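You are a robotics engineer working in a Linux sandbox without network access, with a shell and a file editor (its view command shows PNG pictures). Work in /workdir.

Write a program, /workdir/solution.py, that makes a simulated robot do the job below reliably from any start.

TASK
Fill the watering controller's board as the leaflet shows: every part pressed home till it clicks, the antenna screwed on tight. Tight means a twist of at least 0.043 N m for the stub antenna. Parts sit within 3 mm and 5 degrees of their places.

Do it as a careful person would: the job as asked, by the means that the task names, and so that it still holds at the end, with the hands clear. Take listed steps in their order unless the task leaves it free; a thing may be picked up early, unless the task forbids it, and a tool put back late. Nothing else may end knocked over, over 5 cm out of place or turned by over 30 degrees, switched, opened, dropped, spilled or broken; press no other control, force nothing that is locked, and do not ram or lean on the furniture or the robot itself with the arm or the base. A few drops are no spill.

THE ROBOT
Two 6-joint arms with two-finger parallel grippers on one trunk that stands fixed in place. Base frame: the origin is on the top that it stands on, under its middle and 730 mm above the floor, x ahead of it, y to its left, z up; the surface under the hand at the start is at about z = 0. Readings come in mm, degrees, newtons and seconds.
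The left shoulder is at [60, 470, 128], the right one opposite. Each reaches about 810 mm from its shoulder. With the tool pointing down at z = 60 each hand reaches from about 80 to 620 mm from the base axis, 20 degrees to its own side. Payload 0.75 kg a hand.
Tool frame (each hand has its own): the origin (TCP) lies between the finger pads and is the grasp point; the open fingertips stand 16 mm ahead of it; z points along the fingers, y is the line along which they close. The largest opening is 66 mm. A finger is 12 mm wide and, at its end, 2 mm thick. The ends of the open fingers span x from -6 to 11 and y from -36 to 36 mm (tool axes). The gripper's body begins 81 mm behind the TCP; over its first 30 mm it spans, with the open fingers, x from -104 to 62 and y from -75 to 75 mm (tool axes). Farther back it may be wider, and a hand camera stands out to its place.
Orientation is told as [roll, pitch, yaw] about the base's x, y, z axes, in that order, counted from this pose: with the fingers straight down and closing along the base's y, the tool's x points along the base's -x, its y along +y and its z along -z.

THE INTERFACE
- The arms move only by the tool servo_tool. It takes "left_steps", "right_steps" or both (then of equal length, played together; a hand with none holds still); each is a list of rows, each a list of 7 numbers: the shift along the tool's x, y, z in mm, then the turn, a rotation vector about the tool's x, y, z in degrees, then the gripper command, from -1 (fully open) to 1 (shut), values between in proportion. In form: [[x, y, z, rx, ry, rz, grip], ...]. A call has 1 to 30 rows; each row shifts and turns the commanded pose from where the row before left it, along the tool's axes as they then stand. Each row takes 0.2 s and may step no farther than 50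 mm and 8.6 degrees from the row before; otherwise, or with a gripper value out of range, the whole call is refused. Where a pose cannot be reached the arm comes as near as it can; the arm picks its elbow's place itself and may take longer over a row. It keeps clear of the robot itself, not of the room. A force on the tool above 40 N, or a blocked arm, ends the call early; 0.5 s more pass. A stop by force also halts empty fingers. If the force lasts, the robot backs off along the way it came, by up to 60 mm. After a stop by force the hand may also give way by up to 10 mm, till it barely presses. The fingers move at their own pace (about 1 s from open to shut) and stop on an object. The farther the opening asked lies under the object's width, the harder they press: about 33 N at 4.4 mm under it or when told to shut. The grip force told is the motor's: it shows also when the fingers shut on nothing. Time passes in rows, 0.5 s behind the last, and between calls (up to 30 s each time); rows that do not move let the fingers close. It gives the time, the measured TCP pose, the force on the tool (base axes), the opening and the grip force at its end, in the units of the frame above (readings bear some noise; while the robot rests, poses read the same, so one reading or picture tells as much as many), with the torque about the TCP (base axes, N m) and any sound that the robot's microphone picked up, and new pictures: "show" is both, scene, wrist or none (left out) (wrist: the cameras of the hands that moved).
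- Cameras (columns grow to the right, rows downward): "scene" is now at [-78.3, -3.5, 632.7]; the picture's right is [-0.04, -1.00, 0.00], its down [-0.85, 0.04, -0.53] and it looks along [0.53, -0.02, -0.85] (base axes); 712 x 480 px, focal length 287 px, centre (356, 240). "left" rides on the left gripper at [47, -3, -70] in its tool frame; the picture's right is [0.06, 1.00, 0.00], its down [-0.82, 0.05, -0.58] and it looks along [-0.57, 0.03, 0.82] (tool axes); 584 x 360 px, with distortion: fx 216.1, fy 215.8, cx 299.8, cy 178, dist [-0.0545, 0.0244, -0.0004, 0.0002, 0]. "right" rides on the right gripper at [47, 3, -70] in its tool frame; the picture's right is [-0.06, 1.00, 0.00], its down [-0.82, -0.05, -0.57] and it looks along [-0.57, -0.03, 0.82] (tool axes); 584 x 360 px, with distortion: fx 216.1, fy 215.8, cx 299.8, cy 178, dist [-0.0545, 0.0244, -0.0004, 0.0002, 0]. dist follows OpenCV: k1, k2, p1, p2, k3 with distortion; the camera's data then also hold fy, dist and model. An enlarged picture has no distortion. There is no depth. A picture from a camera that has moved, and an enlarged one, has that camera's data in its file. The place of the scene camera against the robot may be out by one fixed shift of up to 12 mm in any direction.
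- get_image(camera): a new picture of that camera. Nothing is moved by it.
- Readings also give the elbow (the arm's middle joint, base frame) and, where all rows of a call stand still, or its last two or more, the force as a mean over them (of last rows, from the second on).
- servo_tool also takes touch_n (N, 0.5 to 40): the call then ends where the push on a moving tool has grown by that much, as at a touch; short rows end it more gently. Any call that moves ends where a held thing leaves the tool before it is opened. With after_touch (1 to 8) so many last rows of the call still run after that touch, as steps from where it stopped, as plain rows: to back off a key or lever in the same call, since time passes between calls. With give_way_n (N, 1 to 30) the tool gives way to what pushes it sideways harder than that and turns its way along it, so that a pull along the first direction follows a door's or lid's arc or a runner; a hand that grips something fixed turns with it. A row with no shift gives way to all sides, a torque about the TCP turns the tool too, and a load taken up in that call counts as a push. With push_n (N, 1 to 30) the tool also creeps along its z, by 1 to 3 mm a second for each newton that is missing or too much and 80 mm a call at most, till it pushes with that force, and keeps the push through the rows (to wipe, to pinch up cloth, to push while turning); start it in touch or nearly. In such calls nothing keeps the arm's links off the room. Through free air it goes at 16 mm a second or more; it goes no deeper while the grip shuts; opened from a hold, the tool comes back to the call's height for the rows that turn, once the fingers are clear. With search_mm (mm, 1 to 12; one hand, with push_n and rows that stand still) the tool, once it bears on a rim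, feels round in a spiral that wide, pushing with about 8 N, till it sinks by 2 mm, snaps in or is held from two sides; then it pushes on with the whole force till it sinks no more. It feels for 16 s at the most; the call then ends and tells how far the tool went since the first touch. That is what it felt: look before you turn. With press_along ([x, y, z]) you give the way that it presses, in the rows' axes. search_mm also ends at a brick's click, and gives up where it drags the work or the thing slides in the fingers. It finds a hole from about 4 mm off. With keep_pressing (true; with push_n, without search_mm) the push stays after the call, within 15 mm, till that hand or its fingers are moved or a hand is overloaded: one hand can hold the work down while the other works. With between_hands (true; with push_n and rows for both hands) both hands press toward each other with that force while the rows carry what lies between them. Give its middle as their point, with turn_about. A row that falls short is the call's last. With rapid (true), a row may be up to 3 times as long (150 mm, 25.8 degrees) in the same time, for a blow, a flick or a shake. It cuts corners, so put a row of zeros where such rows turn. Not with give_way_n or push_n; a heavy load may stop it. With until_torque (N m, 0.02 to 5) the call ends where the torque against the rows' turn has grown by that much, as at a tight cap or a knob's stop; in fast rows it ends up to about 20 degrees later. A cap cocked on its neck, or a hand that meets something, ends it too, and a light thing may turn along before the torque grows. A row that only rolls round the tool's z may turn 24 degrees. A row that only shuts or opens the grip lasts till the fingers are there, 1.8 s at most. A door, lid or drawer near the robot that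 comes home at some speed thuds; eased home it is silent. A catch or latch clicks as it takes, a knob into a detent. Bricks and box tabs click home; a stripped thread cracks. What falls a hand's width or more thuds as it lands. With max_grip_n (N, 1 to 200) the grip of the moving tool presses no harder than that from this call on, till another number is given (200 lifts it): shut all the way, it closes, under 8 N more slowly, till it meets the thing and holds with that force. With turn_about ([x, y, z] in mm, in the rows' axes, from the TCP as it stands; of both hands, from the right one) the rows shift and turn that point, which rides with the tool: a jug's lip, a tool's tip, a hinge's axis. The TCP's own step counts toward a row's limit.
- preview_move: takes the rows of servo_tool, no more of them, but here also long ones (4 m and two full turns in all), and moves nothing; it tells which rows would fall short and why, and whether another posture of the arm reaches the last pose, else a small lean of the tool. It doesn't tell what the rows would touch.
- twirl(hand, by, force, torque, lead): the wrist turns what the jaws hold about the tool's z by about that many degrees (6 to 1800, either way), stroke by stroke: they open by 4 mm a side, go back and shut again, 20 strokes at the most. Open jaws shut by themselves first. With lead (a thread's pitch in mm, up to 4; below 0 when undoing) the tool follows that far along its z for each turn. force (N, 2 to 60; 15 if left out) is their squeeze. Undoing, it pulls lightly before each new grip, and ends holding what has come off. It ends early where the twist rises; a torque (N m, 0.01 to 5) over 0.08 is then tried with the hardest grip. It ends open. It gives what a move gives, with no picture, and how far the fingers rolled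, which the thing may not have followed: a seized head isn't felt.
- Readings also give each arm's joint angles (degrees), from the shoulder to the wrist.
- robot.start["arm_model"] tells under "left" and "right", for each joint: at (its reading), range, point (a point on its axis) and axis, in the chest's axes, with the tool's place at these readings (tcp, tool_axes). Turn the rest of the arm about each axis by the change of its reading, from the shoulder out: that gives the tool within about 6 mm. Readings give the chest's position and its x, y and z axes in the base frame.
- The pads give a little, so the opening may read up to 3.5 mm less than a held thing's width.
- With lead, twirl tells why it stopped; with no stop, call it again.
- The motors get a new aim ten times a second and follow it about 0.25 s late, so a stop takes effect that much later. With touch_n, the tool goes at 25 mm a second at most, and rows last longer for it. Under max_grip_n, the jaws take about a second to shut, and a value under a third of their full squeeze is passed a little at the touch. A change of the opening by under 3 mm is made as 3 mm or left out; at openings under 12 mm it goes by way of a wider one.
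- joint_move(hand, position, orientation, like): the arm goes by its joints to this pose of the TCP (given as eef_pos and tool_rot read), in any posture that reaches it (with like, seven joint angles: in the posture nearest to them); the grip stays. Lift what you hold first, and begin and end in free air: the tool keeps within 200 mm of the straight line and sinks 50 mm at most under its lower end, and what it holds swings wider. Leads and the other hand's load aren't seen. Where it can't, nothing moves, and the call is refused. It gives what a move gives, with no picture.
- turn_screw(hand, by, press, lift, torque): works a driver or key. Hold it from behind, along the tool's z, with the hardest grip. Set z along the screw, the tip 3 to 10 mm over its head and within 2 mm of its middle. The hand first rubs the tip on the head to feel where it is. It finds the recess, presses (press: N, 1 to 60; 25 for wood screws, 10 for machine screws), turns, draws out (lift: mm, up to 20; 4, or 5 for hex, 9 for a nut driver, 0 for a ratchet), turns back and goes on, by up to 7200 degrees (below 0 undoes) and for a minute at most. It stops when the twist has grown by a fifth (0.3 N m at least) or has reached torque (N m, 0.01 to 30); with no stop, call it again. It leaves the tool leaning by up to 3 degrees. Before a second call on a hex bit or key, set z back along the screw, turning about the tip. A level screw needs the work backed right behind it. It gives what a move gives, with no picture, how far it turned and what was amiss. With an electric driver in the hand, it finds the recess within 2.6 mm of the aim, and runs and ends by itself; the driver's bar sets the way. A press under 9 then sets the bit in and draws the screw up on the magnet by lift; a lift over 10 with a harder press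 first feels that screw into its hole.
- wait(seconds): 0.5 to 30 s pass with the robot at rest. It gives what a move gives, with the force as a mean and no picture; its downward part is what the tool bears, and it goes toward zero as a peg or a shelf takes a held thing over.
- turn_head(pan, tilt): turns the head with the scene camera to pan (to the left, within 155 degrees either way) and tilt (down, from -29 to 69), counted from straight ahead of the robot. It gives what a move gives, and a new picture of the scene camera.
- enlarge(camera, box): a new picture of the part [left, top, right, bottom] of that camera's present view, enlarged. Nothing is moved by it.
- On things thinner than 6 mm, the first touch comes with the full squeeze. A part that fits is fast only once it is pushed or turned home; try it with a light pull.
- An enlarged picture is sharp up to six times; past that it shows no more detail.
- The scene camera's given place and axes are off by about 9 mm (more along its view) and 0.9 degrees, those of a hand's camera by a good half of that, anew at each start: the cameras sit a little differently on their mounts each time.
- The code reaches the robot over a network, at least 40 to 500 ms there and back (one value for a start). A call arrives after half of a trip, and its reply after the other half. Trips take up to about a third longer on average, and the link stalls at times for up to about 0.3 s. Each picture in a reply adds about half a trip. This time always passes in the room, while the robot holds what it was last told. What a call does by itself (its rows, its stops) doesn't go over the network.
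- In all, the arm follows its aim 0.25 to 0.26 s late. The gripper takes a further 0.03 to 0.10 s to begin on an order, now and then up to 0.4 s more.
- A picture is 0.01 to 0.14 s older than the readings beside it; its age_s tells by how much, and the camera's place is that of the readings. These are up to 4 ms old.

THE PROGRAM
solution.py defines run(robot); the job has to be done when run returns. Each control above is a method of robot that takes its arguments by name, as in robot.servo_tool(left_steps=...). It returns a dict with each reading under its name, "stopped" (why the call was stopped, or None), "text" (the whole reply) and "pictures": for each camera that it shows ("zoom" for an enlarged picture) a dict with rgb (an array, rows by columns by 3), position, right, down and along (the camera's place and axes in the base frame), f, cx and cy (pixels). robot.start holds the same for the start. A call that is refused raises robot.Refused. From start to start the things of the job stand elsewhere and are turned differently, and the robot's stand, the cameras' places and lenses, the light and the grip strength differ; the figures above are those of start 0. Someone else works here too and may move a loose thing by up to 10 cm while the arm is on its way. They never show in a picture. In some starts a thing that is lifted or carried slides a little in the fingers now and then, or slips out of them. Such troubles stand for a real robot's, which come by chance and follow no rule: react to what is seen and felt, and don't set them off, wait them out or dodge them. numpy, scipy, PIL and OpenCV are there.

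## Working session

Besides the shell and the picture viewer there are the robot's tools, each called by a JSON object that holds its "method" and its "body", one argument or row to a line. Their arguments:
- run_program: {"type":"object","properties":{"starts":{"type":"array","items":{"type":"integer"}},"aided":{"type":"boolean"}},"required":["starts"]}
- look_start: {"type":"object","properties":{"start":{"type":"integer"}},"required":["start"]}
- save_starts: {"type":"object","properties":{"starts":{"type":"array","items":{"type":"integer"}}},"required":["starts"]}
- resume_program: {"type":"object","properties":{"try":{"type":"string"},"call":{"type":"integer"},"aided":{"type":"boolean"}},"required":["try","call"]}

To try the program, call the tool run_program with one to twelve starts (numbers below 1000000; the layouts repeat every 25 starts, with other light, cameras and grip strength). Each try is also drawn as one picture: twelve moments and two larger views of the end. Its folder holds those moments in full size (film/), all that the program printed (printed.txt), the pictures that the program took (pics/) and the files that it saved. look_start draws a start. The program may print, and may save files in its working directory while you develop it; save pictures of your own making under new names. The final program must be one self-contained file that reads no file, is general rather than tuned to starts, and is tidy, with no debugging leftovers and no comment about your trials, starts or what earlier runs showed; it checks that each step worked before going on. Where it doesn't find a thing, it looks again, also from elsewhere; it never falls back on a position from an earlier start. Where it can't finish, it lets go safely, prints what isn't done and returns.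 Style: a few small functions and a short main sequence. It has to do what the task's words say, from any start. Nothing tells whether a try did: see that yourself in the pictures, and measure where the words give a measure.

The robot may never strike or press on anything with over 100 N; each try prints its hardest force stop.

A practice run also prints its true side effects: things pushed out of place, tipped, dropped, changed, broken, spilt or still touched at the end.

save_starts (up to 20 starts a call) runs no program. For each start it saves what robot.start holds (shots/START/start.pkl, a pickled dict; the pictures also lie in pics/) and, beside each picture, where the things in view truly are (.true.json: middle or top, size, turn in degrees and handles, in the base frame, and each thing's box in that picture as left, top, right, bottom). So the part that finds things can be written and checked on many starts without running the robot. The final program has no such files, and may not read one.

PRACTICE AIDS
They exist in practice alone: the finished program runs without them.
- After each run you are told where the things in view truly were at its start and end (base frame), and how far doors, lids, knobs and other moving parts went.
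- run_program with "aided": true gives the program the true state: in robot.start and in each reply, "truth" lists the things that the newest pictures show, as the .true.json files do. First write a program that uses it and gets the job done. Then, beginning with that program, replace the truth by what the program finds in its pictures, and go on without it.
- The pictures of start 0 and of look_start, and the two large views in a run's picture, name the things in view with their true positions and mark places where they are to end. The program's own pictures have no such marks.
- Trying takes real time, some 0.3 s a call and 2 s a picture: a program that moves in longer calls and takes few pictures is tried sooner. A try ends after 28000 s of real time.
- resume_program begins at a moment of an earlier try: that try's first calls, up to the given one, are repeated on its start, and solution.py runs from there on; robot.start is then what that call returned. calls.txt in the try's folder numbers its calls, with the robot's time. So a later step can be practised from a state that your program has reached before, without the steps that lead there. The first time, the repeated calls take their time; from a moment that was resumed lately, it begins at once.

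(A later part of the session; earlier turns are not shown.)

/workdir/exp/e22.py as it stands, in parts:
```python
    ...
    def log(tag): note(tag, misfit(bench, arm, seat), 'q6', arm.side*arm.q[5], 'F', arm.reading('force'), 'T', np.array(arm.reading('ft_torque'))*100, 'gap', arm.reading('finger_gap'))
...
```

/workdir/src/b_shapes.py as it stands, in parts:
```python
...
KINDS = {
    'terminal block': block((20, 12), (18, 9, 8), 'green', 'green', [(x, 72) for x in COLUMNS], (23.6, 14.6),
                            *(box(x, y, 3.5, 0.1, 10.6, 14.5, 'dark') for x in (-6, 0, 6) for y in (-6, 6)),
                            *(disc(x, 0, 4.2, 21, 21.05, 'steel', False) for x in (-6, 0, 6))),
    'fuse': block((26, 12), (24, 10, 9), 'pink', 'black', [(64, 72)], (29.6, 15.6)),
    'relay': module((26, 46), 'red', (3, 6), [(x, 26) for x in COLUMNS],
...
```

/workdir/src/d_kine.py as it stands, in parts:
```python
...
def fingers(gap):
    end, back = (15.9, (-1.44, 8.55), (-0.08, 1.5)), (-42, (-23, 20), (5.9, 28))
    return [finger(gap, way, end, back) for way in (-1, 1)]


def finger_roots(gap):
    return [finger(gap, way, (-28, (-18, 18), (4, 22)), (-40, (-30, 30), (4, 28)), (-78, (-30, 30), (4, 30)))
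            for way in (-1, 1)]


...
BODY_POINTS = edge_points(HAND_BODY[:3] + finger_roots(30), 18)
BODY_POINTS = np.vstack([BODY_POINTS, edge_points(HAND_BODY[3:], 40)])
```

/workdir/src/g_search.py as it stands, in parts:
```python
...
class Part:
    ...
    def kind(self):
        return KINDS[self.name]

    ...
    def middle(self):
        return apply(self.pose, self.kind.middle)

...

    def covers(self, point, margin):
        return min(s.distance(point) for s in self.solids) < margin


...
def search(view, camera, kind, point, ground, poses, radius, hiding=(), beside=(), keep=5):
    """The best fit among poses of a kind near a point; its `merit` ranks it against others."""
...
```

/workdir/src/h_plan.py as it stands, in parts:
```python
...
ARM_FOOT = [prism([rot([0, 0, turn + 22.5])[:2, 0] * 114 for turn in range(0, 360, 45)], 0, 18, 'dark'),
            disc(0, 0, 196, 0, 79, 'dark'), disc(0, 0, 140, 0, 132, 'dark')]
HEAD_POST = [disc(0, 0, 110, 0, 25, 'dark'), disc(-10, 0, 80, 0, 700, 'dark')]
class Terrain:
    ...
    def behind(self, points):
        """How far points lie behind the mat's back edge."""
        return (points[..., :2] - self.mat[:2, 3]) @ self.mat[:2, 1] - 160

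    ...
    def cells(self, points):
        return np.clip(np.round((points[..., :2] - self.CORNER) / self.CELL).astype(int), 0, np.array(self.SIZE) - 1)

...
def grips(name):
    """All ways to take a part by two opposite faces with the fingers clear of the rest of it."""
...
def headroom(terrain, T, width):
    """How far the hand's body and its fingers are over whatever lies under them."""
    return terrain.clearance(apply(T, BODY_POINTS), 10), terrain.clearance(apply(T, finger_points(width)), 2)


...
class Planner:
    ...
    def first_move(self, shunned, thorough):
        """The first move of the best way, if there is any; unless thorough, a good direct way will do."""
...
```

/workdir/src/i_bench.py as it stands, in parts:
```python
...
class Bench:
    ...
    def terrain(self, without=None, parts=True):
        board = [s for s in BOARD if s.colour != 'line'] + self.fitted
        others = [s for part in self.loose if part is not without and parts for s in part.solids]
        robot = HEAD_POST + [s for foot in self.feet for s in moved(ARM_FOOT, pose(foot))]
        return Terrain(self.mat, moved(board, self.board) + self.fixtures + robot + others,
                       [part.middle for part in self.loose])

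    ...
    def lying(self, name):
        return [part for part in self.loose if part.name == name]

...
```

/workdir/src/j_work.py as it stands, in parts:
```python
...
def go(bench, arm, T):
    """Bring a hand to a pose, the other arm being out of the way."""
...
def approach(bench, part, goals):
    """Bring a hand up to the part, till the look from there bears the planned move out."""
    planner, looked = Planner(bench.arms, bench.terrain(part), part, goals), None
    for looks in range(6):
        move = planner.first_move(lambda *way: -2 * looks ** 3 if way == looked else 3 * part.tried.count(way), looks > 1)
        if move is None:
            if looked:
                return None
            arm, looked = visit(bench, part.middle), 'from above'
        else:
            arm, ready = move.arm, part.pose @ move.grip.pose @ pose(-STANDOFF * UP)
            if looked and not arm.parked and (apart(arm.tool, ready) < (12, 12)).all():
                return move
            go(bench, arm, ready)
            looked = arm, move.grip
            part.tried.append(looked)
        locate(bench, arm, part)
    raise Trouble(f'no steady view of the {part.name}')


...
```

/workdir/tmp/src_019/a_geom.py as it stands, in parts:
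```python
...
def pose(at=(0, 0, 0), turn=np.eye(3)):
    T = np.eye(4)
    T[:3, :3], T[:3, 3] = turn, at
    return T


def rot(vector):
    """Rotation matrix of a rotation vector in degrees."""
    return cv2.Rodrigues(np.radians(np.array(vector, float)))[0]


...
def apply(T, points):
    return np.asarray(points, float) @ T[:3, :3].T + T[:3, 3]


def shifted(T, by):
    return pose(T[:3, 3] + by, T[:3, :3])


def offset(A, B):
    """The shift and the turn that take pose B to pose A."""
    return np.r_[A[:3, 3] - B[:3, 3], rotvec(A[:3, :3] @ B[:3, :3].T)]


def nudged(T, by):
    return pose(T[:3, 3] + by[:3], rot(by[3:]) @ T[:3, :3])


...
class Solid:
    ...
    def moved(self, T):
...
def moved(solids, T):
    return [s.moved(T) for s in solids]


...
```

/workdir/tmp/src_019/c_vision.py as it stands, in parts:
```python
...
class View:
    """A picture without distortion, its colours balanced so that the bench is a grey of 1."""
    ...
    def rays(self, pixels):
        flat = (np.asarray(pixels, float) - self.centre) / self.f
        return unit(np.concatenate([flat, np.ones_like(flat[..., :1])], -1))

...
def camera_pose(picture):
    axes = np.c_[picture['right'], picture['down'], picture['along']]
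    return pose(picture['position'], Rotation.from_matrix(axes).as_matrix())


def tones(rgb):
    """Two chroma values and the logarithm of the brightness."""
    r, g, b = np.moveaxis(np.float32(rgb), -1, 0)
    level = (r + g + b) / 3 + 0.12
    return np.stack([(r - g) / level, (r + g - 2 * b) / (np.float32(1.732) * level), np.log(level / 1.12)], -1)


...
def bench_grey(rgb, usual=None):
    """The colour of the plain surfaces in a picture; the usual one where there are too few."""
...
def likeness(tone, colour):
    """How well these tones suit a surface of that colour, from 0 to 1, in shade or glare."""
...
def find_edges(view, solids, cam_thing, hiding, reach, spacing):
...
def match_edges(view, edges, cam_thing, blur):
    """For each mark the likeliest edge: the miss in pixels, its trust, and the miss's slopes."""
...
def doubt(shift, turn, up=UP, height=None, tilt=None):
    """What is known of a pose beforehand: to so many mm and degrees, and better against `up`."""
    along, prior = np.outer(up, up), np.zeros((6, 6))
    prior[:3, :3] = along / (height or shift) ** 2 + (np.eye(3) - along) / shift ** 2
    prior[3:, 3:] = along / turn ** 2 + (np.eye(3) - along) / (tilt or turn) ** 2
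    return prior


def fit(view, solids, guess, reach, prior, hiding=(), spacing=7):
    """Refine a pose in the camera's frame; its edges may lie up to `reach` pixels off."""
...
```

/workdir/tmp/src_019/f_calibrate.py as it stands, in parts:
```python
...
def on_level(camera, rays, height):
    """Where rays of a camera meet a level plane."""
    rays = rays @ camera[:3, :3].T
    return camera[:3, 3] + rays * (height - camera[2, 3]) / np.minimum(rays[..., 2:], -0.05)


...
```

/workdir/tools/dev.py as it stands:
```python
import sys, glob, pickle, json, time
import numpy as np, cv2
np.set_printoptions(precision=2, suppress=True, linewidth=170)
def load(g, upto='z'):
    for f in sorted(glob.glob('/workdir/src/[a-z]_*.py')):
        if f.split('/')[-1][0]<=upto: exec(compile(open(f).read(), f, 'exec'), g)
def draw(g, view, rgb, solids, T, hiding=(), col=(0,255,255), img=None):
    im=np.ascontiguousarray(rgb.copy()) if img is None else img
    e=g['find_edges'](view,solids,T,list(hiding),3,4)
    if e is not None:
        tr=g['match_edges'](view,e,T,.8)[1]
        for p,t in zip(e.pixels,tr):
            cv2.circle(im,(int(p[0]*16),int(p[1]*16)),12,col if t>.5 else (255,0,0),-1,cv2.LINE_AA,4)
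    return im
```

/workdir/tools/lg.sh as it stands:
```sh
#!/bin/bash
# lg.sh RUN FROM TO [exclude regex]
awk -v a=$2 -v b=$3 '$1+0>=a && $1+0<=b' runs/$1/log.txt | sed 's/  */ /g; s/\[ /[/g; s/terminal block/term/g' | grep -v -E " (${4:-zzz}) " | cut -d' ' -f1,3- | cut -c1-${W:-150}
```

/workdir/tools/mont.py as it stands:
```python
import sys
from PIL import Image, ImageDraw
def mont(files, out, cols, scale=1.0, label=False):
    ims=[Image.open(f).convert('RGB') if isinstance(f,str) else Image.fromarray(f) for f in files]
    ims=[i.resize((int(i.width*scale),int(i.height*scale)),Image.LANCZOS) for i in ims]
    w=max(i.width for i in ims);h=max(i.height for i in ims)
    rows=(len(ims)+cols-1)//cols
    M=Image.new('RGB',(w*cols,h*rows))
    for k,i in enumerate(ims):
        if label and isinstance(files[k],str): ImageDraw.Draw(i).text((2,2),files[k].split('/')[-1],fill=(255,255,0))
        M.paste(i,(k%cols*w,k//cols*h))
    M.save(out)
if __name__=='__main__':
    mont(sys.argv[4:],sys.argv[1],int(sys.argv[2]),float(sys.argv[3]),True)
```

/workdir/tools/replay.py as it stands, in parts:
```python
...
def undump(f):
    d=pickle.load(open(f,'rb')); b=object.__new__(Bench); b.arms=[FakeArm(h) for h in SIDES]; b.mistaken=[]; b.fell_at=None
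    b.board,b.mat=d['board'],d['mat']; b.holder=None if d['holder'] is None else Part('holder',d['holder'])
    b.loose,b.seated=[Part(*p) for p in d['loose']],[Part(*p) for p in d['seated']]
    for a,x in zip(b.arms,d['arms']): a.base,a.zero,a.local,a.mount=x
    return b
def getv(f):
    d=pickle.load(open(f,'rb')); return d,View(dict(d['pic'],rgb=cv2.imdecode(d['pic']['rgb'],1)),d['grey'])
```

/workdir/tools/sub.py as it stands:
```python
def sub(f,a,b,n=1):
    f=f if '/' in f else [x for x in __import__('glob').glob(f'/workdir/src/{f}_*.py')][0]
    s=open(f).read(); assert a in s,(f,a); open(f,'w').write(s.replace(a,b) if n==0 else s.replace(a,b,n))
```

View /workdir/runs/020_start63/film.png

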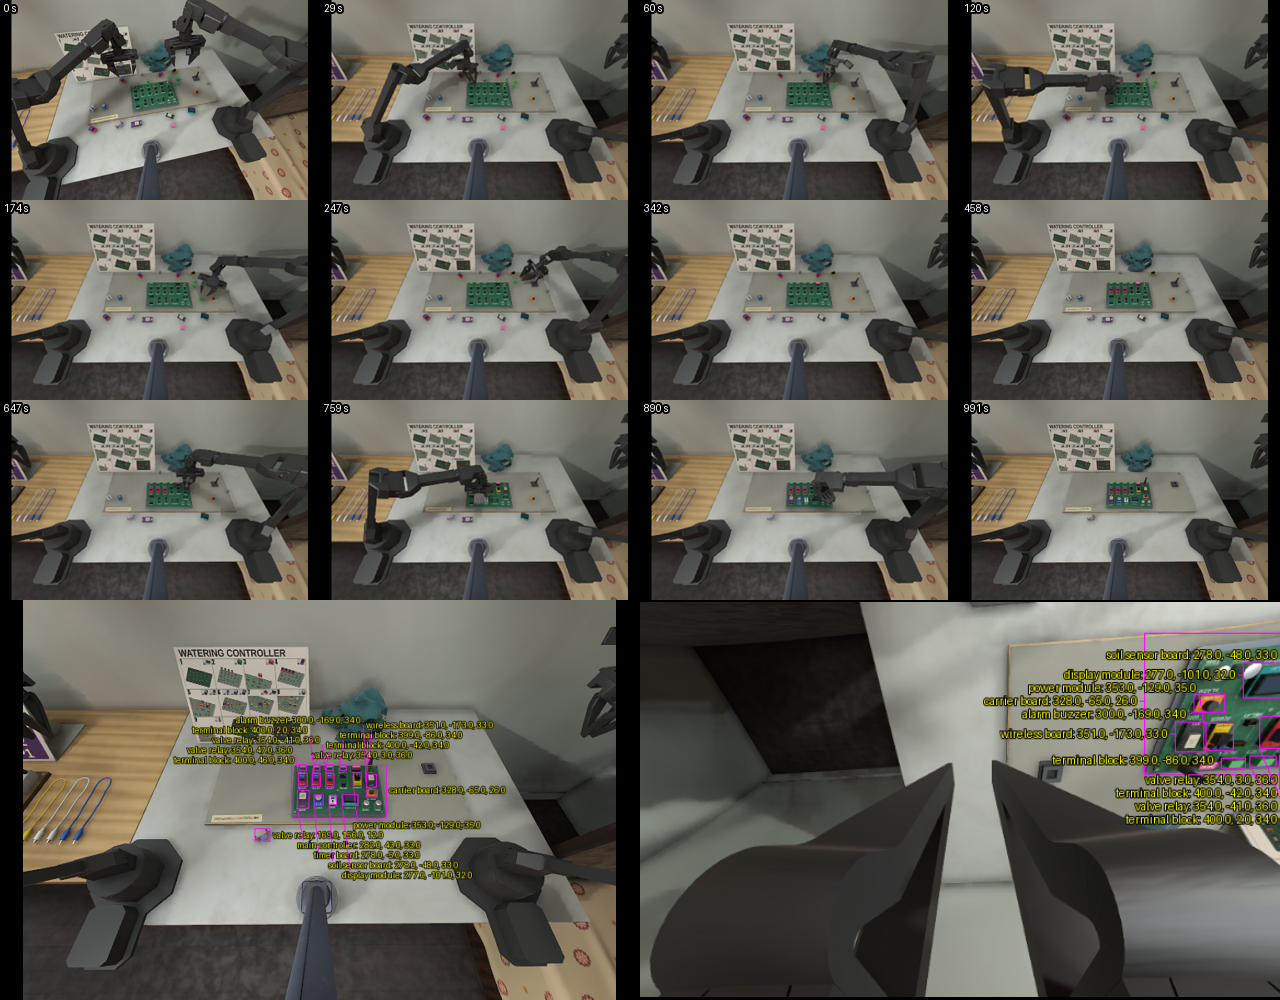

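```bash
cd /workdir && python - <<'EOF'
exec(open('tools/sub.py').read())
sub('i','''        robot = HEAD_POST + [s for foot in self.feet for s in moved(ARM_FOOT, pose(foot))]
''','''        robot = [s for arm, foot in zip(self.arms, self.feet)
                 for s in moved(HEAD_POST, arm.base) + moved(ARM_FOOT, pose(foot))]
''')
sub('j','''        move = planner.first_move(lambda *way: -2 * looks ** 3 if way == looked else 3 * part.tried.count(way), looks > 1)
''','''        move = planner.first_move(lambda *way: -2 * looks ** 3 if way == looked else 3 * part.tries(*way), looks > 1)
''')
sub('j','''            go(bench, arm, ready)
            looked = arm, move.grip
            part.tried.append(looked)
''','''            looked = arm, move.grip
            part.tried.append(looked)
            go(bench, arm, ready)
''')
sub('g','''    def covers(self, point, margin):''','''    def tries(self, arm, grip):
        """How often this arm has tried a grip much like this one."""
        return sum(a is arm and (g.pose * grip.pose)[:3, :3].sum() > 2.8 for a, g in self.tried)

    def covers(self, point, margin):''')
EOF
W=150 tools/lg.sh 020_start58 0 60 "sight 0|fingers"; W=150 tools/lg.sh 020_start58 355 460 "xxx"
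```

```text
5 board 0.80 [280.7 -6. 2.1]
8 sight 0.70
10 sight 0.81
12 sight 0.80
14 sight 0.84
16 sight 0.36
18 sight 0.30
20 sight 0.30
20 calibrated left [4.4 8.8 0.7 0.9 0.2 0. -1.9 -0. -2.1 4.6 0.1 -3.4 -0.4 -0.1 -0.4] 0.30
23 board 0.79 [276.5 -35.6 24.1]
26 sight 0.71
28 sight 0.81
30 sight 0.79
32 sight 0.85
34 sight 0.76
36 sight 0.84
38 sight 0.77
38 calibrated left [3.9 8.7 1. 0.8 0.2 0. -1.9 -0. -2.1 4.8 0.2 -3.4 -0.3 -0.2 -0.4] 0.41
41 board 0.79 [276.5 -35.6 24. ]
44 sight 0.68
46 sight 0.81
48 sight 0.74
50 sight 0.83
52 sight 0.82
54 sight 0.79
56 sight 0.75
56 calibrated right [-1.2 9.8 0.7 -0.1 -0.1 -0.1 -0.2 -0.4 1.5 -0.6 2.4 -1. 0.3 -0.1 -0.4] 0.68
59 board 0.79 [276.5 -35.6 24.1]
356 held 0.86 [-0.2 0.1 0.2 -0.2 0.1 0.2] gap 18.70 #67
359 held 0.58 [0. -0. -0.2 0. 0.1 0.1] gap 18.70 #68
359 seat 0.72 655.37 [-0.4 0.1 0. -0.1 -0.2 -0.1] #69
361 held 0.66 [0.4 0.1 -0.6 -0.1 0.1 0. ] gap 18.70 #70
361 seat 0.76 551.90 [0.2 -0.2 -0.2 -0. -0.1 -0. ] #71
362 step [0.1 0.5 14.6]
363 step [-0.9 -0.2 11.3]
364 step [0.3 -0.7 7.2]
365 wiggled [-0.6 0.2 3.2] [-1. 0.2 2.1]
365 peck [0. 0.] [-0.6 0.2 3.2 0.3 0.2 -0. ] [-1. 0.2 2.1]
366 push 10 [-0.4 0.2 1.7] [6. 8.4 13.4]
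367 reply servo_tool heard: snap
367 push 14 [-0.2 0.1 0.6] [5.3 8.5 16.6]
367 home [-0.2 0.1 0.6 0.3 -0. -0. ]
370 ===== fuse [64. 72.] [150.7 230.7 8.3]
370 plan left 328 26.00 lean 41.94 50.00 to [347.9 -100.3 24. ] 0.00 cost 9.68
373 sight fuse 0.60 226.56 moved [-10.1 -4.7 11.2] 117.54 tilt 106.47 drop 3.00 #72
375 sight fuse 0.00 0.00 moved [14.3 7. -0. ] 3.32 tilt 106.40 drop -7.00 #73
377 sight fuse 0.00 0.00 moved [17.5 7.2 -0. ] 6.80 tilt 106.32 drop -7.75 #74
377 TROUBLE the fuse is not where it was seen
385 board 0.79 [275.3 -36.7 24.1]
391 found fuse [169.3 233.9 23.6] 8.94 0.51 110.89
391 ===== fuse [64. 72.] [169.3 233.9 23.6]
391 plan left 66 12.00 lean 38.85 30.00 to [346. -102.1 24. ] 0.00 cost 4.20
393 sight fuse 0.65 228.73 moved [4.8 0.5 5.6] 75.34 tilt 66.35 drop 2.25 #75
393 plan left 74 12.00 lean 17.05 50.00 to [218. 234. 11.2] 0.00 cost 14.51
395 sight fuse 0.33 40.18 moved [-5.8 5.9 0.5] 128.01 tilt 61.92 drop 0.50 #76
397 sight fuse 0.00 0.00 moved [5.7 -7. 0. ] 2.06 tilt 68.08 drop 0.25 #77
400 sight fuse 0.00 0.00 moved [-21.5 -10.9 -0. ] 6.86 tilt 66.33 drop 11.50 #78
400 TROUBLE the fuse is not where it was seen
407 board 0.79 [275.4 -36.8 24.1]
415 found fuse [466.8 224.2 27.5] 64.50 0.64 229.90
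415 ===== fuse [64. 72.] [466.8 224.2 27.5]
417 sight fuse 0.62 290.89 moved [-1.9 -3.5 -4.6] 108.25 tilt 163.14 drop -2.25 #79
420 sight fuse 0.00 0.00 moved [-12.2 -17.3 0. ] 5.46 tilt 165.11 drop 0.00 #80
422 sight fuse 0.00 0.00 moved [-1.3 4.5 0. ] 0.97 tilt 162.24 drop -0.25 #81
422 TROUBLE the fuse is not where it was seen
429 board 0.79 [275.3 -36.8 24.2]
455 TROUBLE no fuse is to be seen
```

View /workdir/runs/020_start58/film.png

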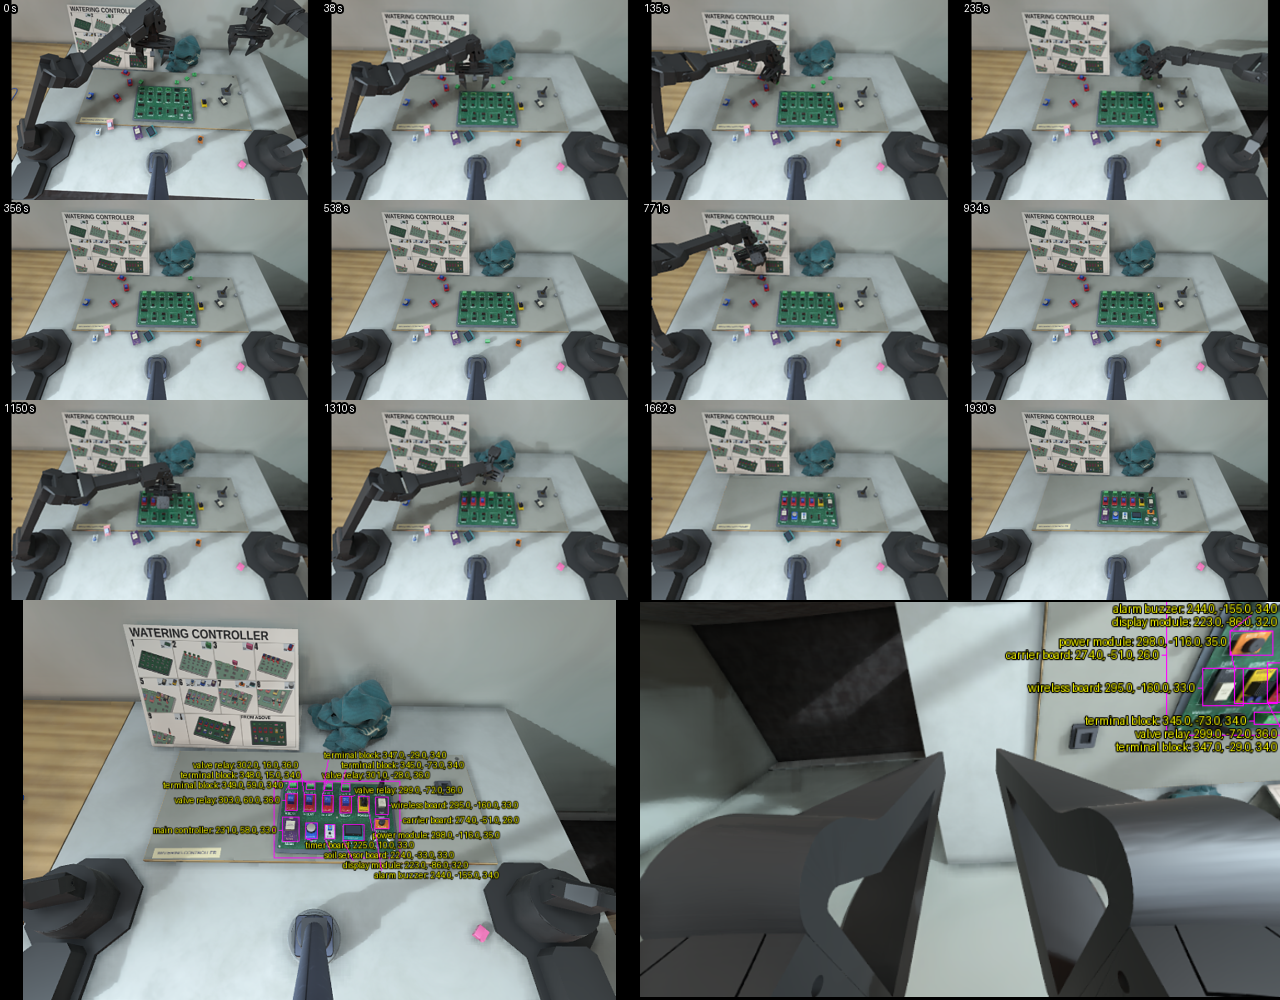

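```bash
cd /workdir && export OMP_NUM_THREADS=1; ls shots | tr '\n' ' '; cat > tmp/t_pink.py <<'EOF'
exec(open('/workdir/tools/replay.py').read())
np.set_printoptions(precision=0,suppress=True,linewidth=200)
res={}
for d in sorted(glob.glob('/workdir/shots/*'),key=lambda d:int(d.split('/')[-1])):
    s=int(d.split('/')[-1]); p=pickle.load(open(d+'/start.pkl','rb'))['pictures']['scene']
    v=View(p,bench_grey(p['rgb'])); cam=camera_pose(p)
    m=np.uint8((likeness(v.tones,'pink')>0.6)&(v.tones[...,2]>-0.45))
    n,l,st,c=cv2.connectedComponentsWithStats(m)
    out=[]
    for k in np.argsort(-st[1:,4])[:4]+1:
        g=on_level(cam,v.rays(c[k]),12)
        if 0<g[0]+100<700 and abs(g[1])<600 and st[k,4]>25: out.append((g[:2],int(st[k,4])))
    res.setdefault(s%25,[]).append(out[:1])
for k in sorted(res): print(k,res[k][0])
EOF
python tmp/t_pink.py | sed 's/array//g' | paste - - - 
```

```text
0 1 10 11 12 13 14 15 16 17 18 19 2 20 21 22 23 24 3 4 5 6 7 8 9 0 [(([ 160., -253.]), 149)]	1 [(([ 239., -326.]), 180)]	2 [(([ 157., -209.]), 180)]
3 [(([ 256., -203.]), 193)]	4 [(([ 225., -339.]), 175)]	5 [(([ 284., -396.]), 197)]
6 [(([ 139., -293.]), 175)]	7 [(([ 226., -343.]), 168)]	8 [(([  18., -319.]), 269)]
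9 [(([ 124., -229.]), 159)]	10 [(([ 161., -195.]), 223)]	11 [(([ 187., -201.]), 157)]
12 [(([ 105., -272.]), 259)]	13 [(([ 117., -119.]), 125)]	14 [(([ 210., -375.]), 167)]
15 [(([  56., -218.]), 306)]	16 [(([ 274., -297.]), 205)]	17 [(([  90., -268.]), 289)]
18 [(([ 319., -280.]), 131)]	19 [(([ 303., -320.]), 189)]	20 [(([ 300., -379.]), 185)]
21 [(([ 157., -172.]), 118)]	22 [(([ 121., -171.]), 182)]	23 [(([ 309., -379.]), 122)]
24 [(([  85., -139.]), 164)]		
```

```bash
cd /workdir && W=130 tools/lg.sh 020_start58 150 202 "xxx" | head -60; W=130 tools/lg.sh 020_start52 385 438 "step" | head -40
```

```text
151 held 0.90 [4.4 0. 4.1 0.1 15.1 -0.2] gap 18.70 #20
153 held 0.87 [0.4 0.1 -0.9 0.1 0. -0. ] gap 18.70 #21
153 seat 0.81 490.26 [-0.2 0.2 0.1 0.1 0.3 -0. ] #22
155 held 0.87 [-0.2 -0. 0.3 0.1 0. -0.1] gap 18.70 #23
155 seat 0.71 403.45 [0.1 -0. 0.3 -0. -0. -0. ] #24
156 step [0.7 0.1 14.4]
157 step [-1. 0.3 12.2]
158 step [-0.6 0.2 5.7]
159 wiggled [-0.4 0.3 5.5] [4.3 9.1 12.1]
160 wiggled [-0.4 0.4 5.5] [4. 8. 14.]
160 peck [0. 0.] [-0.4 0.4 5.5 0.4 0. 1. ] [4. 8. 14.]
163 held 0.87 [-0. -0. 0.1 0. 0. -0. ] gap 18.70 #25
163 seat 0.80 385.07 [-0.1 -0. -0. 0. 0.1 0.1] #26
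164 step [-2. -0.4 12.9]
165 step [0.5 0.2 13.8]
166 step [-0.3 1.2 5.2]
167 wiggled [-0.2 1.3 5.1] [-0.3 0.7 12.2]
168 wiggled [-0.2 1.3 5.1] [-1.6 -5.1 13.7]
168 peck [0. 0.] [-0.2 1.3 5.1 0.2 -0.3 0.5] [-1.6 -5.1 13.7]
171 held 0.87 [0.1 -0. -0.1 0. 0. 0. ] gap 18.70 #27
171 seat 0.79 405.02 [0.2 0. -0. -0. 0. -0.1] #28
172 step [-0.7 0.1 13.1]
173 step [0.5 0.6 10.9]
174 step [-0.6 1.3 5.6]
175 wiggled [-0.2 1.7 5.2] [-0.2 -1.7 8. ]
176 wiggled [-0.1 1.8 5.1] [4. 8.3 13.8]
176 peck [0. 1.] [-0.1 1.8 5.1 -0.1 -0.4 0.3] [4. 8.3 13.8]
179 held 0.86 [-0. -0. 0. 0. 0. 0.] gap 18.70 #29
179 seat 0.74 395.59 [-0.5 0.1 -0.1 0.1 -0. -0. ] #30
180 step [-1.2 -0.7 15.2]
181 step [0.3 -1.2 11.1]
182 step [-0.6 -0.6 6.1]
183 wiggled [-0.6 -0.6 6.1] [0.1 2.9 8.7]
184 wiggled [-0.4 -0.5 5.9] [1.6 3.5 12. ]
184 peck [0. -1.] [-0.4 -0.5 5.9 -0.3 0. 0.4] [1.6 3.5 12. ]
187 held 0.81 [0.8 0.1 -1.3 0.1 -0. -0.1] gap 18.70 #31
187 seat 0.81 489.91 [0.3 -0.3 0.1 -0.1 -0.1 -0. ] #32
188 step [1.2 1.4 15. ]
189 step [1.1 -0.7 11.5]
190 step [0.1 0.6 6.8]
191 wiggled [0.1 0.8 6.8] [0.8 6.4 10.5]
192 wiggled [0. 1.3 6.8] [-4.2 -8.3 11.8]
192 peck [1. 0.] [0. 1.3 6.8 0.4 0. -0.2] [-4.2 -8.3 11.8]
195 held 0.87 [-0.7 -0.1 1.2 -0.1 0. 0.2] gap 18.70 #33
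195 seat 0.81 437.56 [-0.2 0.1 -0. 0. 0.1 0. ] #34
196 step [-0.2 0. 13.2]
197 step [-0.6 -1.2 9.2]
198 step [-2.6 1. 6.7]
199 wiggled [-2.7 1.2 6.6] [-1.5 -2. 9.6]
199 peck [-1. 0.] [-2.7 1.2 6.6 0.4 0.1 0.4] [-1.5 -2. 9.6]
202 held 0.87 [-0.1 -0. 0.2 -0. 0. 0.1] gap 18.70 #35
202 seat 0.79 401.78 [0.3 -0.2 0.1 0. 0.1 0. ] #36
202 TROUBLE the term does not go into its socket
386 at part [-1.7 -0.9 -2.2]
387 gripped 21.40 23.11 [-1.9 -1. -2.4]
389 held 0.77 [0.3 -0.1 -0.1 0.1 0.1 -0.2] gap 21.40 #86
391 held 0.56 [0.1 0.1 -0.1 0.1 0.1 0. ] gap 21.20 #87
391 seat 0.74 478.82 [-0.3 -0.3 0.1 -0.1 0.1 0. ] #88
393 held 0.55 [0. -0. 0.1 0. 0.1 0. ] gap 21.20 #89
393 seat 0.79 425.84 [0.2 0.3 0.2 0.1 -0.1 0.1] #90
397 wiggled [1.9 0.8 8.6] [0.4 0.2 10.3]
398 wiggled [2. 0.7 8.6] [0.3 0.5 13.7]
398 peck [0. 0.] [2. 0.7 8.6 -0.2 -0.5 0.5] [0.3 0.5 13.7]
401 held 0.56 [0. -0.1 -0.1 0.1 0.1 0.2] gap 21.20 #91
401 seat 0.79 431.79 [-0.1 0.2 -0.2 0. -0. 0. ] #92
405 wiggled [2.2 0.7 8.8] [-0.1 1. 10.6]
406 wiggled [2.2 0.7 8.7] [1.4 -0.6 15.7]
406 peck [0. 0.] [2.2 0.7 8.7 -0.3 -0.7 0.5] [1.4 -0.6 15.7]
409 held 0.56 [-0. -0. -0. 0.1 0.1 0.1] gap 21.20 #93
409 seat 0.79 429.06 [0.5 -0. 0.1 -0.1 0. 0.1] #94
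413 wiggled [1.6 0.4 8.9] [-4.2 6.6 10.9]
414 wiggled [2.1 0.4 8.5] [2.4 -3.4 15.9]
414 peck [0. 1.] [2.1 0.4 8.5 -0.8 -0.5 0.7] [2.4 -3.4 15.9]
417 held 0.53 [0.1 -0. -0.2 -0. 0.1 0.1] gap 21.20 #95
417 seat 0.79 410.05 [-0.4 -0.1 0.1 0. -0.1 -0.1] #96
421 wiggled [2.9 0.3 8.9] [-0.6 1.3 9.3]
421 peck [0. -1.] [2.9 0.3 8.9 -0. -0.5 0.2] [-0.6 1.3 9.3]
424 held 0.54 [-0. 0. 0.1 -0.1 0.1 0.2] gap 21.20 #97
424 seat 0.78 438.78 [-0. -0.1 0.1 0. 0. -0.1] #98
427 peck [1. 0.] [2.7 1. 8.9 0.3 -0.4 -0.1] [-0.8 -0.8 16.6]
430 held 0.56 [0. 0. -0. -0.1 0.1 0.3] gap 21.20 #99
430 seat 0.79 427.31 [-0.1 -0.2 -0.1 -0. 0. -0. ] #100
434 wiggled [1.2 1.5 9. ] [-0.5 3.1 10.7]
435 wiggled [1.9 1.1 8.8] [1.8 -2.1 17.7]
435 peck [-1. 0.] [1.9 1.1 8.8 0.1 -0.6 0.8] [1.8 -2.1 17.7]
438 held 0.53 [0.1 -0. -0.2 0. 0. 0. ] gap 21.20 #101
438 seat 0.80 425.38 [0. -0.1 0. -0. -0. 0. ] #102
438 TROUBLE the clock board does not go into its socket
```

```bash
cd /workdir && W=150 tools/lg.sh 020_start58 135 152 "xxx"; W=150 tools/lg.sh 020_start52 374 390 "xxx";  W=150 tools/lg.sh 020_start58 240 268 "xxx"; python tools/mont.py tmp/m.png 2 1.0 runs/020_start58/v020.jpg runs/020_start58/v023.jpg runs/020_start52/v085.jpg runs/020_start52/v089.jpg
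```

```text
135 held 0.92 [1.2 -0.1 1.5 -0. 0. 0.2] gap 18.70 #17
137 held 0.84 [0.1 0.1 -0.5 -0. -0.1 -0.1] gap 18.70 #18
140 put [1.2 0.1 0.3 -0. -0.3 0. ] [0.9 0.5 6.6]
143 ===== term [-24. 72.] [352. -236. 17.2]
143 plan right 205 20.00 lean 50.00 40.00 to [348.7 -12.3 24. ] 0.00 cost 6.47
145 sight term 0.63 333.88 moved [0.1 0.8 0.5] 0.64 tilt 90.54 drop 0.25 #19
145 plan right 205 20.00 lean 50.54 40.00 to [348.7 -12.3 24. ] 0.00 cost 4.53
148 at part [0.6 -0.1 0.6]
149 gripped 18.70 20.00 [0.5 0.2 0.9]
151 held 0.90 [4.4 0. 4.1 0.1 15.1 -0.2] gap 18.70 #20
374 wiggled [-0.3 -0.6 3. ] [0.8 -1.8 6.7]
374 peck [0. 0.] [-0.3 -0.6 3. -0. 0.3 0.1] [0.8 -1.8 6.7]
375 push 10 [-0.1 -0.6 2.8] [-0.2 2.1 14.2]
376 reply servo_tool heard: snap
376 push 14 [0.1 -0. 1.9] [2.5 -3.1 20.3]
376 home [0.1 -0. 1.9 -0. 0.1 0.1]
379 ===== clock board [-60. -50.] [268.6 429.3 20.3]
379 plan left 64 23.11 lean 0.83 0.00 to [272.2 102. 24. ] 0.00 cost 2.51
381 sight clock board 0.76 997.25 moved [-0.7 -0.3 0.7] 1.10 tilt 0.25 drop 0.75 #85
381 plan left 64 23.11 lean 0.25 0.00 to [272.2 102. 24. ] 0.00 cost 0.49
386 at part [-1.7 -0.9 -2.2]
387 gripped 21.40 23.11 [-1.9 -1. -2.4]
389 held 0.77 [0.3 -0.1 -0.1 0.1 0.1 -0.2] gap 21.40 #86
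240 ===== term [-24. 72.] [352. -236. 17.2]
240 plan right 85 20.00 lean 50.00 40.00 to [348.8 -12.3 24. ] 0.00 cost 6.47
243 sight term 0.63 375.32 moved [-1.8 1.5 0.2] 0.67 tilt 90.53 drop 0.00 #41
243 plan right 85 20.00 lean 50.53 40.00 to [348.8 -12.3 24. ] 0.00 cost 4.52
247 at part [-0.8 -0.8 -0.3]
248 gripped 18.70 20.00 [-0.8 -0.8 -0.5]
250 held 0.89 [3.3 -0.1 3.8 -0. 14.6 -0.1] gap 18.70 #42
252 held 0.72 [-0. 0.1 -0.3 0.1 0. 0. ] gap 18.70 #43
252 seat 0.80 493.08 [-0.1 0.1 0.4 0. 0.3 0. ] #44
254 held 0.85 [0.2 0. -0.3 0.1 0. -0.1] gap 18.70 #45
254 seat 0.75 370.15 [-0. 0.1 0.1 0.1 0. -0.1] #46
255 step [-0.7 -0.1 13.7]
256 step [1.3 0.6 12.1]
257 step [1. -0.1 5.9]
258 wiggled [0.5 -0.2 5.3] [4.4 10.7 10.5]
259 wiggled [0.3 -0.3 5.3] [0.2 -2.5 10.9]
259 peck [0. 0.] [0.3 -0.3 5.3 -0.3 -0.4 0.1] [0.2 -2.5 10.9]
262 held 0.78 [1.3 0.1 -2.1 0. -0. 0. ] gap 18.70 #47
262 seat 0.80 393.03 [-0. -0.3 -0. -0. 0. 0. ] #48
263 step [0.5 -0.9 15.1]
264 step [1.3 0.7 10.4]
265 step [1.6 0.3 8.9]
266 wiggled [0.8 -0.3 8.2] [4.6 10.6 9.3]
267 wiggled [-0.2 -0.4 7.9] [1.5 1. 11.8]
267 peck [0. 0.] [-0.2 -0.4 7.9 0.1 -0.2 -0.1] [1.5 1. 11.8]
```

View /workdir/tmp/m.png

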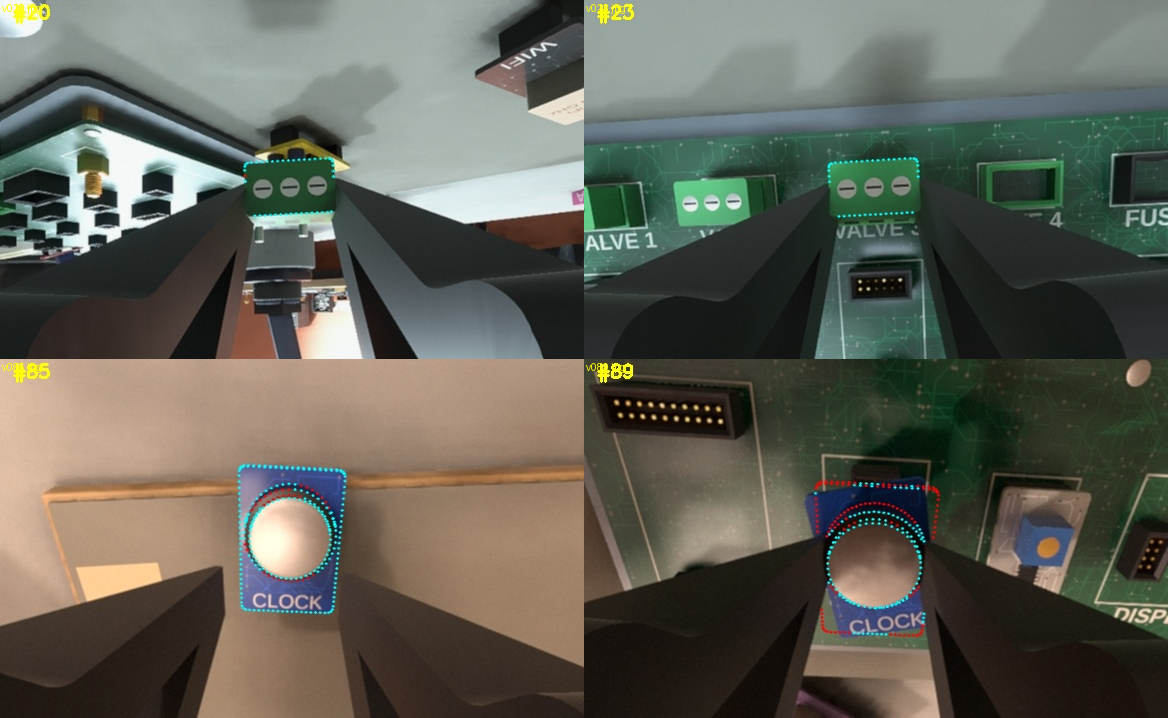

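```bash
cd /workdir && export OMP_NUM_THREADS=1; cat tools/dev.py | head -40; cat > tmp/t_h3.py <<'EOF'
exec(open('/workdir/tools/replay.py').read())
np.set_printoptions(precision=1,suppress=True,linewidth=200)
ims=[]
for f,off in (('020_start58/v020',[4.4,0,4.1,.1,15.1,-.2]),('020_start58/v042',[3.3,-.1,3.8,0,14.6,-.1])):
    d,v=getv(f'/workdir/runs/{f}.pkl'); cam,mount,gap=d['cams']['right']; kind=KINDS['terminal block']
    hiding=moved(fingers(gap+1)+finger_roots(gap),inv(mount)); across=mount[1,:3]
    held=nudged(mount@d['pose'],-np.array(off)); g=inv(mount)@held
    s=fit(v,kind.bulk,g,14,doubt(3,.4,across,1,1),hiding)
    print(s.score,s.marks,offset(mount@s.pose,held)); s2=fit(v,kind.bulk,d['pose'],3,doubt(3,.4,across,1,1),hiding); print(s2.score,s2.marks)
    for P in (g,s.pose):
        im=np.ascontiguousarray(v.picture['rgb'].copy()); im=cv2.resize(im,None,fx=3,fy=3,interpolation=cv2.INTER_CUBIC)
        e=find_edges(v,kind.bulk,P,hiding,3,5)
        for p,t in zip(e.pixels,match_edges(v,e,P,.8)[1]): cv2.circle(im,(int(p[0]*3+1),int(p[1]*3+1)),2,(0,255,255) if t>.5 else (255,0,0),-1)
        ims.append(im[400:720,690:1080])
cv2.imwrite('/workdir/tmp/m.png',np.hstack(ims)[...,::-1])
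EOF
python tmp/t_h3.py
```

```text
import sys, glob, pickle, json, time
import numpy as np, cv2
np.set_printoptions(precision=2, suppress=True, linewidth=170)
def load(g, upto='z'):
    for f in sorted(glob.glob('/workdir/src/[a-z]_*.py')):
        if f.split('/')[-1][0]<=upto: exec(compile(open(f).read(), f, 'exec'), g)
def draw(g, view, rgb, solids, T, hiding=(), col=(0,255,255), img=None):
    im=np.ascontiguousarray(rgb.copy()) if img is None else img
    e=g['find_edges'](view,solids,T,list(hiding),3,4)
    if e is not None:
        tr=g['match_edges'](view,e,T,.8)[1]
        for p,t in zip(e.pixels,tr):
            cv2.circle(im,(int(p[0]*16),int(p[1]*16)),12,col if t>.5 else (255,0,0),-1,cv2.LINE_AA,4)
    return im
0.5028967111618358 44.120512851087106 [ 0.7  0.  -0.8  0.1 -0.  -0.2]
0.8984306989163746 26.083951535507367
0.64917154722964 35.161926679824695 [-0.1 -0.1 -1.3  0.  -0.1 -0. ]
0.8951296676099211 24.10522320903632
```

View /workdir/tmp/m.png

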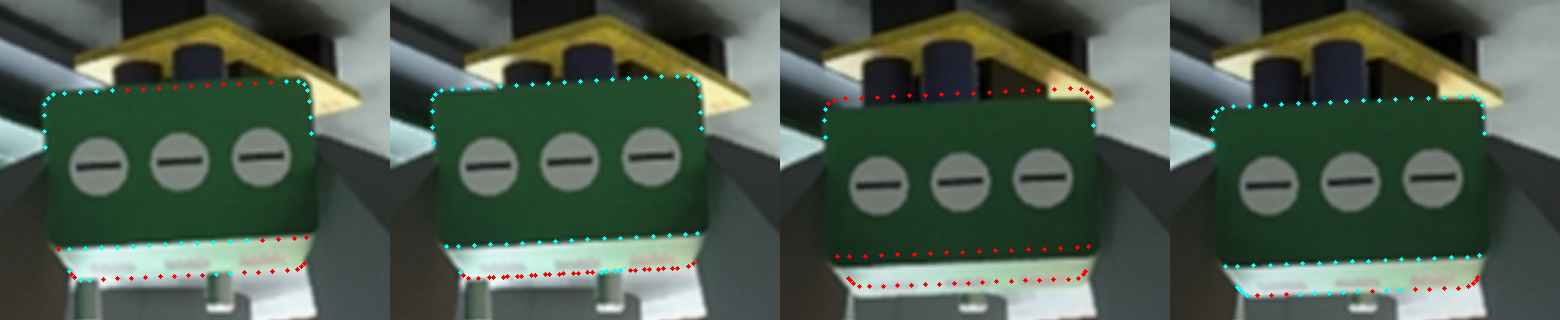

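```bash
cd /workdir && python - <<'EOF'
import re,glob,numpy as np
for f in sorted(glob.glob('runs/020_*/log.txt')):
    name=''
    for l in open(f):
        if '=====' in l: name=l.split('=====')[1][:8]
        m=re.search(r'held (\S+) \[(.*?)\] gap (\S+) #(\d+)',l)
        if m:
            o=np.array(m[2].split(),float)
            if abs(o[3:]).max()>3 or abs(o[:3]).max()>2.6 or float(m[1])<0.52: print(f[9:16],name,l.strip()[:100])
EOF
W=150 tools/lg.sh 020_start52 49 75 "xxx"
```

```text
start52  clock b 452 760s held 0.48 [-0.  -0.  -0.1 -0.   0.   0.2] gap 21.20 #103
start53  display 487 894s held 0.75 [ 0.2  0.   2.9 -1.  -0.1  0. ] gap 39.10 #108
start55  relay [ 255 435s held 0.92 [ 0.   0.1  3.4 -0.1 -0.4 -0. ] gap 14.20 #48
start58  termina 151 261s held 0.90 [ 4.4  0.   4.1  0.1 15.1 -0.2] gap 18.70 #20
start58  termina 250 438s held 0.89 [ 3.3 -0.1  3.8 -0.  14.6 -0.1] gap 18.70 #42
start62  knob [1 590 1042s held 0.49 [-0.7 -0.1  1.2 -0.3 -0.  -0. ] gap 16.70 #117
start63  termina 140 256s held 0.66 [-1.1  0.2  3.9  0.1  0.1  0. ] gap 18.90 #23
start63  termina 142 260s held 0.84 [ 1.3 -0.4 -2.6  0.1  6.7 -0. ] gap 18.90 #24
start63  power m 351 678s held 0.60 [ 0.4 -0.1 -2.9 -0.1  0.  -0.2] gap 14.70 #61
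49 found relay [234.1 326.3 23.2] 0.41 0.88 1512.65
49 found relay [156.8 369.1 12.3] 1.14 0.86 1485.92
49 found relay [329.2 251.3 23.1] 0.27 0.89 1462.07
49 found display [167.6 -150.2 8.6] 0.60 0.82 1418.34
49 found main controller [173.1 125.3 10.2] 5.88 0.80 1374.00
49 found relay [424.6 234.4 23.1] 0.25 0.89 1348.17
49 found power module [466.1 -114.3 22.7] 0.58 0.83 1126.68
49 found clock board [268.6 429.3 20.3] 0.83 0.81 1002.34
49 found alarm [158.8 -58.8 9.4] 0.36 0.92 947.41
49 found fuse [137. -225.4 6.4] 90.50 0.82 716.74
49 found term [441.9 -7.2 17.4] 90.34 0.77 532.12
49 found term [478.3 222.1 22. ] 178.67 0.81 502.20
49 found holder [407.3 -276.9 45. ] 1.41 0.86 1831.62
49 found wireless board [258.4 -280.5 20.2] 0.49 0.84 1160.56
49 found soil board [226.3 265.3 20.7] 0.90 0.87 669.20
49 found term [374.6 -162.9 17.3] 90.39 0.76 590.51
49 found term [485.4 35.4 17.4] 89.33 0.70 557.01
49 found knob [477.2 -226. 19.4] 0.52 0.61 203.23
49 found knob [512.3 -127.7 19.5] 1.09 0.65 180.19
49 ===== term [-112. 72.] [478.3 222.1 22. ]
49 plan left 4 20.00 lean 1.33 0.00 to [294. 312. 32.2] 180.00 cost 25.14
51 sight term 0.83 641.23 moved [5.8 2.6 -4.4] 86.51 tilt 92.52 drop -0.25 #1
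51 plan left 210 20.00 lean 42.52 50.00 to [393.9 154.5 24. ] 0.00 cost 9.97
54 sight term 0.89 702.55 moved [1. -0.1 -1. ] 3.11 tilt 89.45 drop -0.50 #2
54 plan left 210 20.00 lean 39.45 50.00 to [393.9 154.5 24. ] 0.00 cost -6.44
57 at part [-0.7 -0.3 -0.4]
58 gripped 18.90 20.00 [0.1 -0.8 -0.4]
60 held 0.81 [0.2 -0.2 -0.8 0.3 -0.1 -0.2] gap 18.90 #3
63 held 0.82 [0.1 -0. -0.3 0.2 -0.1 0. ] gap 18.90 #4
63 seat 0.84 137.40 [0.1 -0.1 -0.3 0.1 -0.2 -0.1] #5
63 TROUBLE the term has turned in the fingers
69 board 0.81 [322.4 42.2 24. ]
```

```bash
cd /workdir && export OMP_NUM_THREADS=1; cat > tmp/t_room.py <<'EOF'
exec(open('/workdir/tools/replay.py').read())
np.set_printoptions(precision=1,suppress=True,linewidth=200)
b=undump('/workdir/runs/020_start52/bench_63.pkl'); p=max(b.lying('terminal block'),key=lambda p:p.middle[1])
t=b.terrain(p); g=grips(p.name)[210]
for turn in (0,180):
    goal=b.board@pose((-112,72,0),rot([0,0,turn]))
    for d in ((0,0,0),(.3,-.2,-1.1),(.3,0,-2),(0,0,1)):
        T=goal@inv(shifted(inv(g.pose),np.array(d)))
        B=apply(T,BODY_POINTS); c=t.cells(B); h=B[:,2]-t.widened[10][c[:,0],c[:,1]]; k=h.argmin()
        print(turn,d,np.array(headroom(t,T,18.9)),B[k],t.behind(B[k]),BODY_POINTS[k])
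EOF
python tmp/t_room.py
```

```text
0 (0, 0, 0) [5.4 4.1] [234.4 136.5  29.4] -287.75333245601206 [-106.    17.3  -98. ]
0 (0.3, -0.2, -1.1) [-3.7  3.1] [235.  153.6  28.5] -287.1124092748632 [-106.    0.  -98.]
0 (0.3, 0, -2) [-4.3  2.6] [235.7 153.9  27.9] -286.4230734423837 [-106.    0.  -98.]
0 (0, 0, 1) [6.  4.7] [233.7 136.5  30. ] -288.5193764511584 [-106.    17.3  -98. ]
180 (0, 0, 0) [-62.    4.1] [570.6 181.1  30.7] 48.54639879172754 [-116.   26. -112.]
180 (0.3, -0.2, -1.1) [-62.9   3.1] [569.9 181.3  29.8] 47.896482804052255 [-116.   26. -112.]
180 (0.3, 0, -2) [-63.5   2.6] [569.2 181.1  29.2] 47.20714697157277 [-116.   26. -112.]
180 (0, 0, 1) [-64.6   4.7] [571.3 181.1  31.4] 49.31244278687393 [-116.   26. -112.]
```

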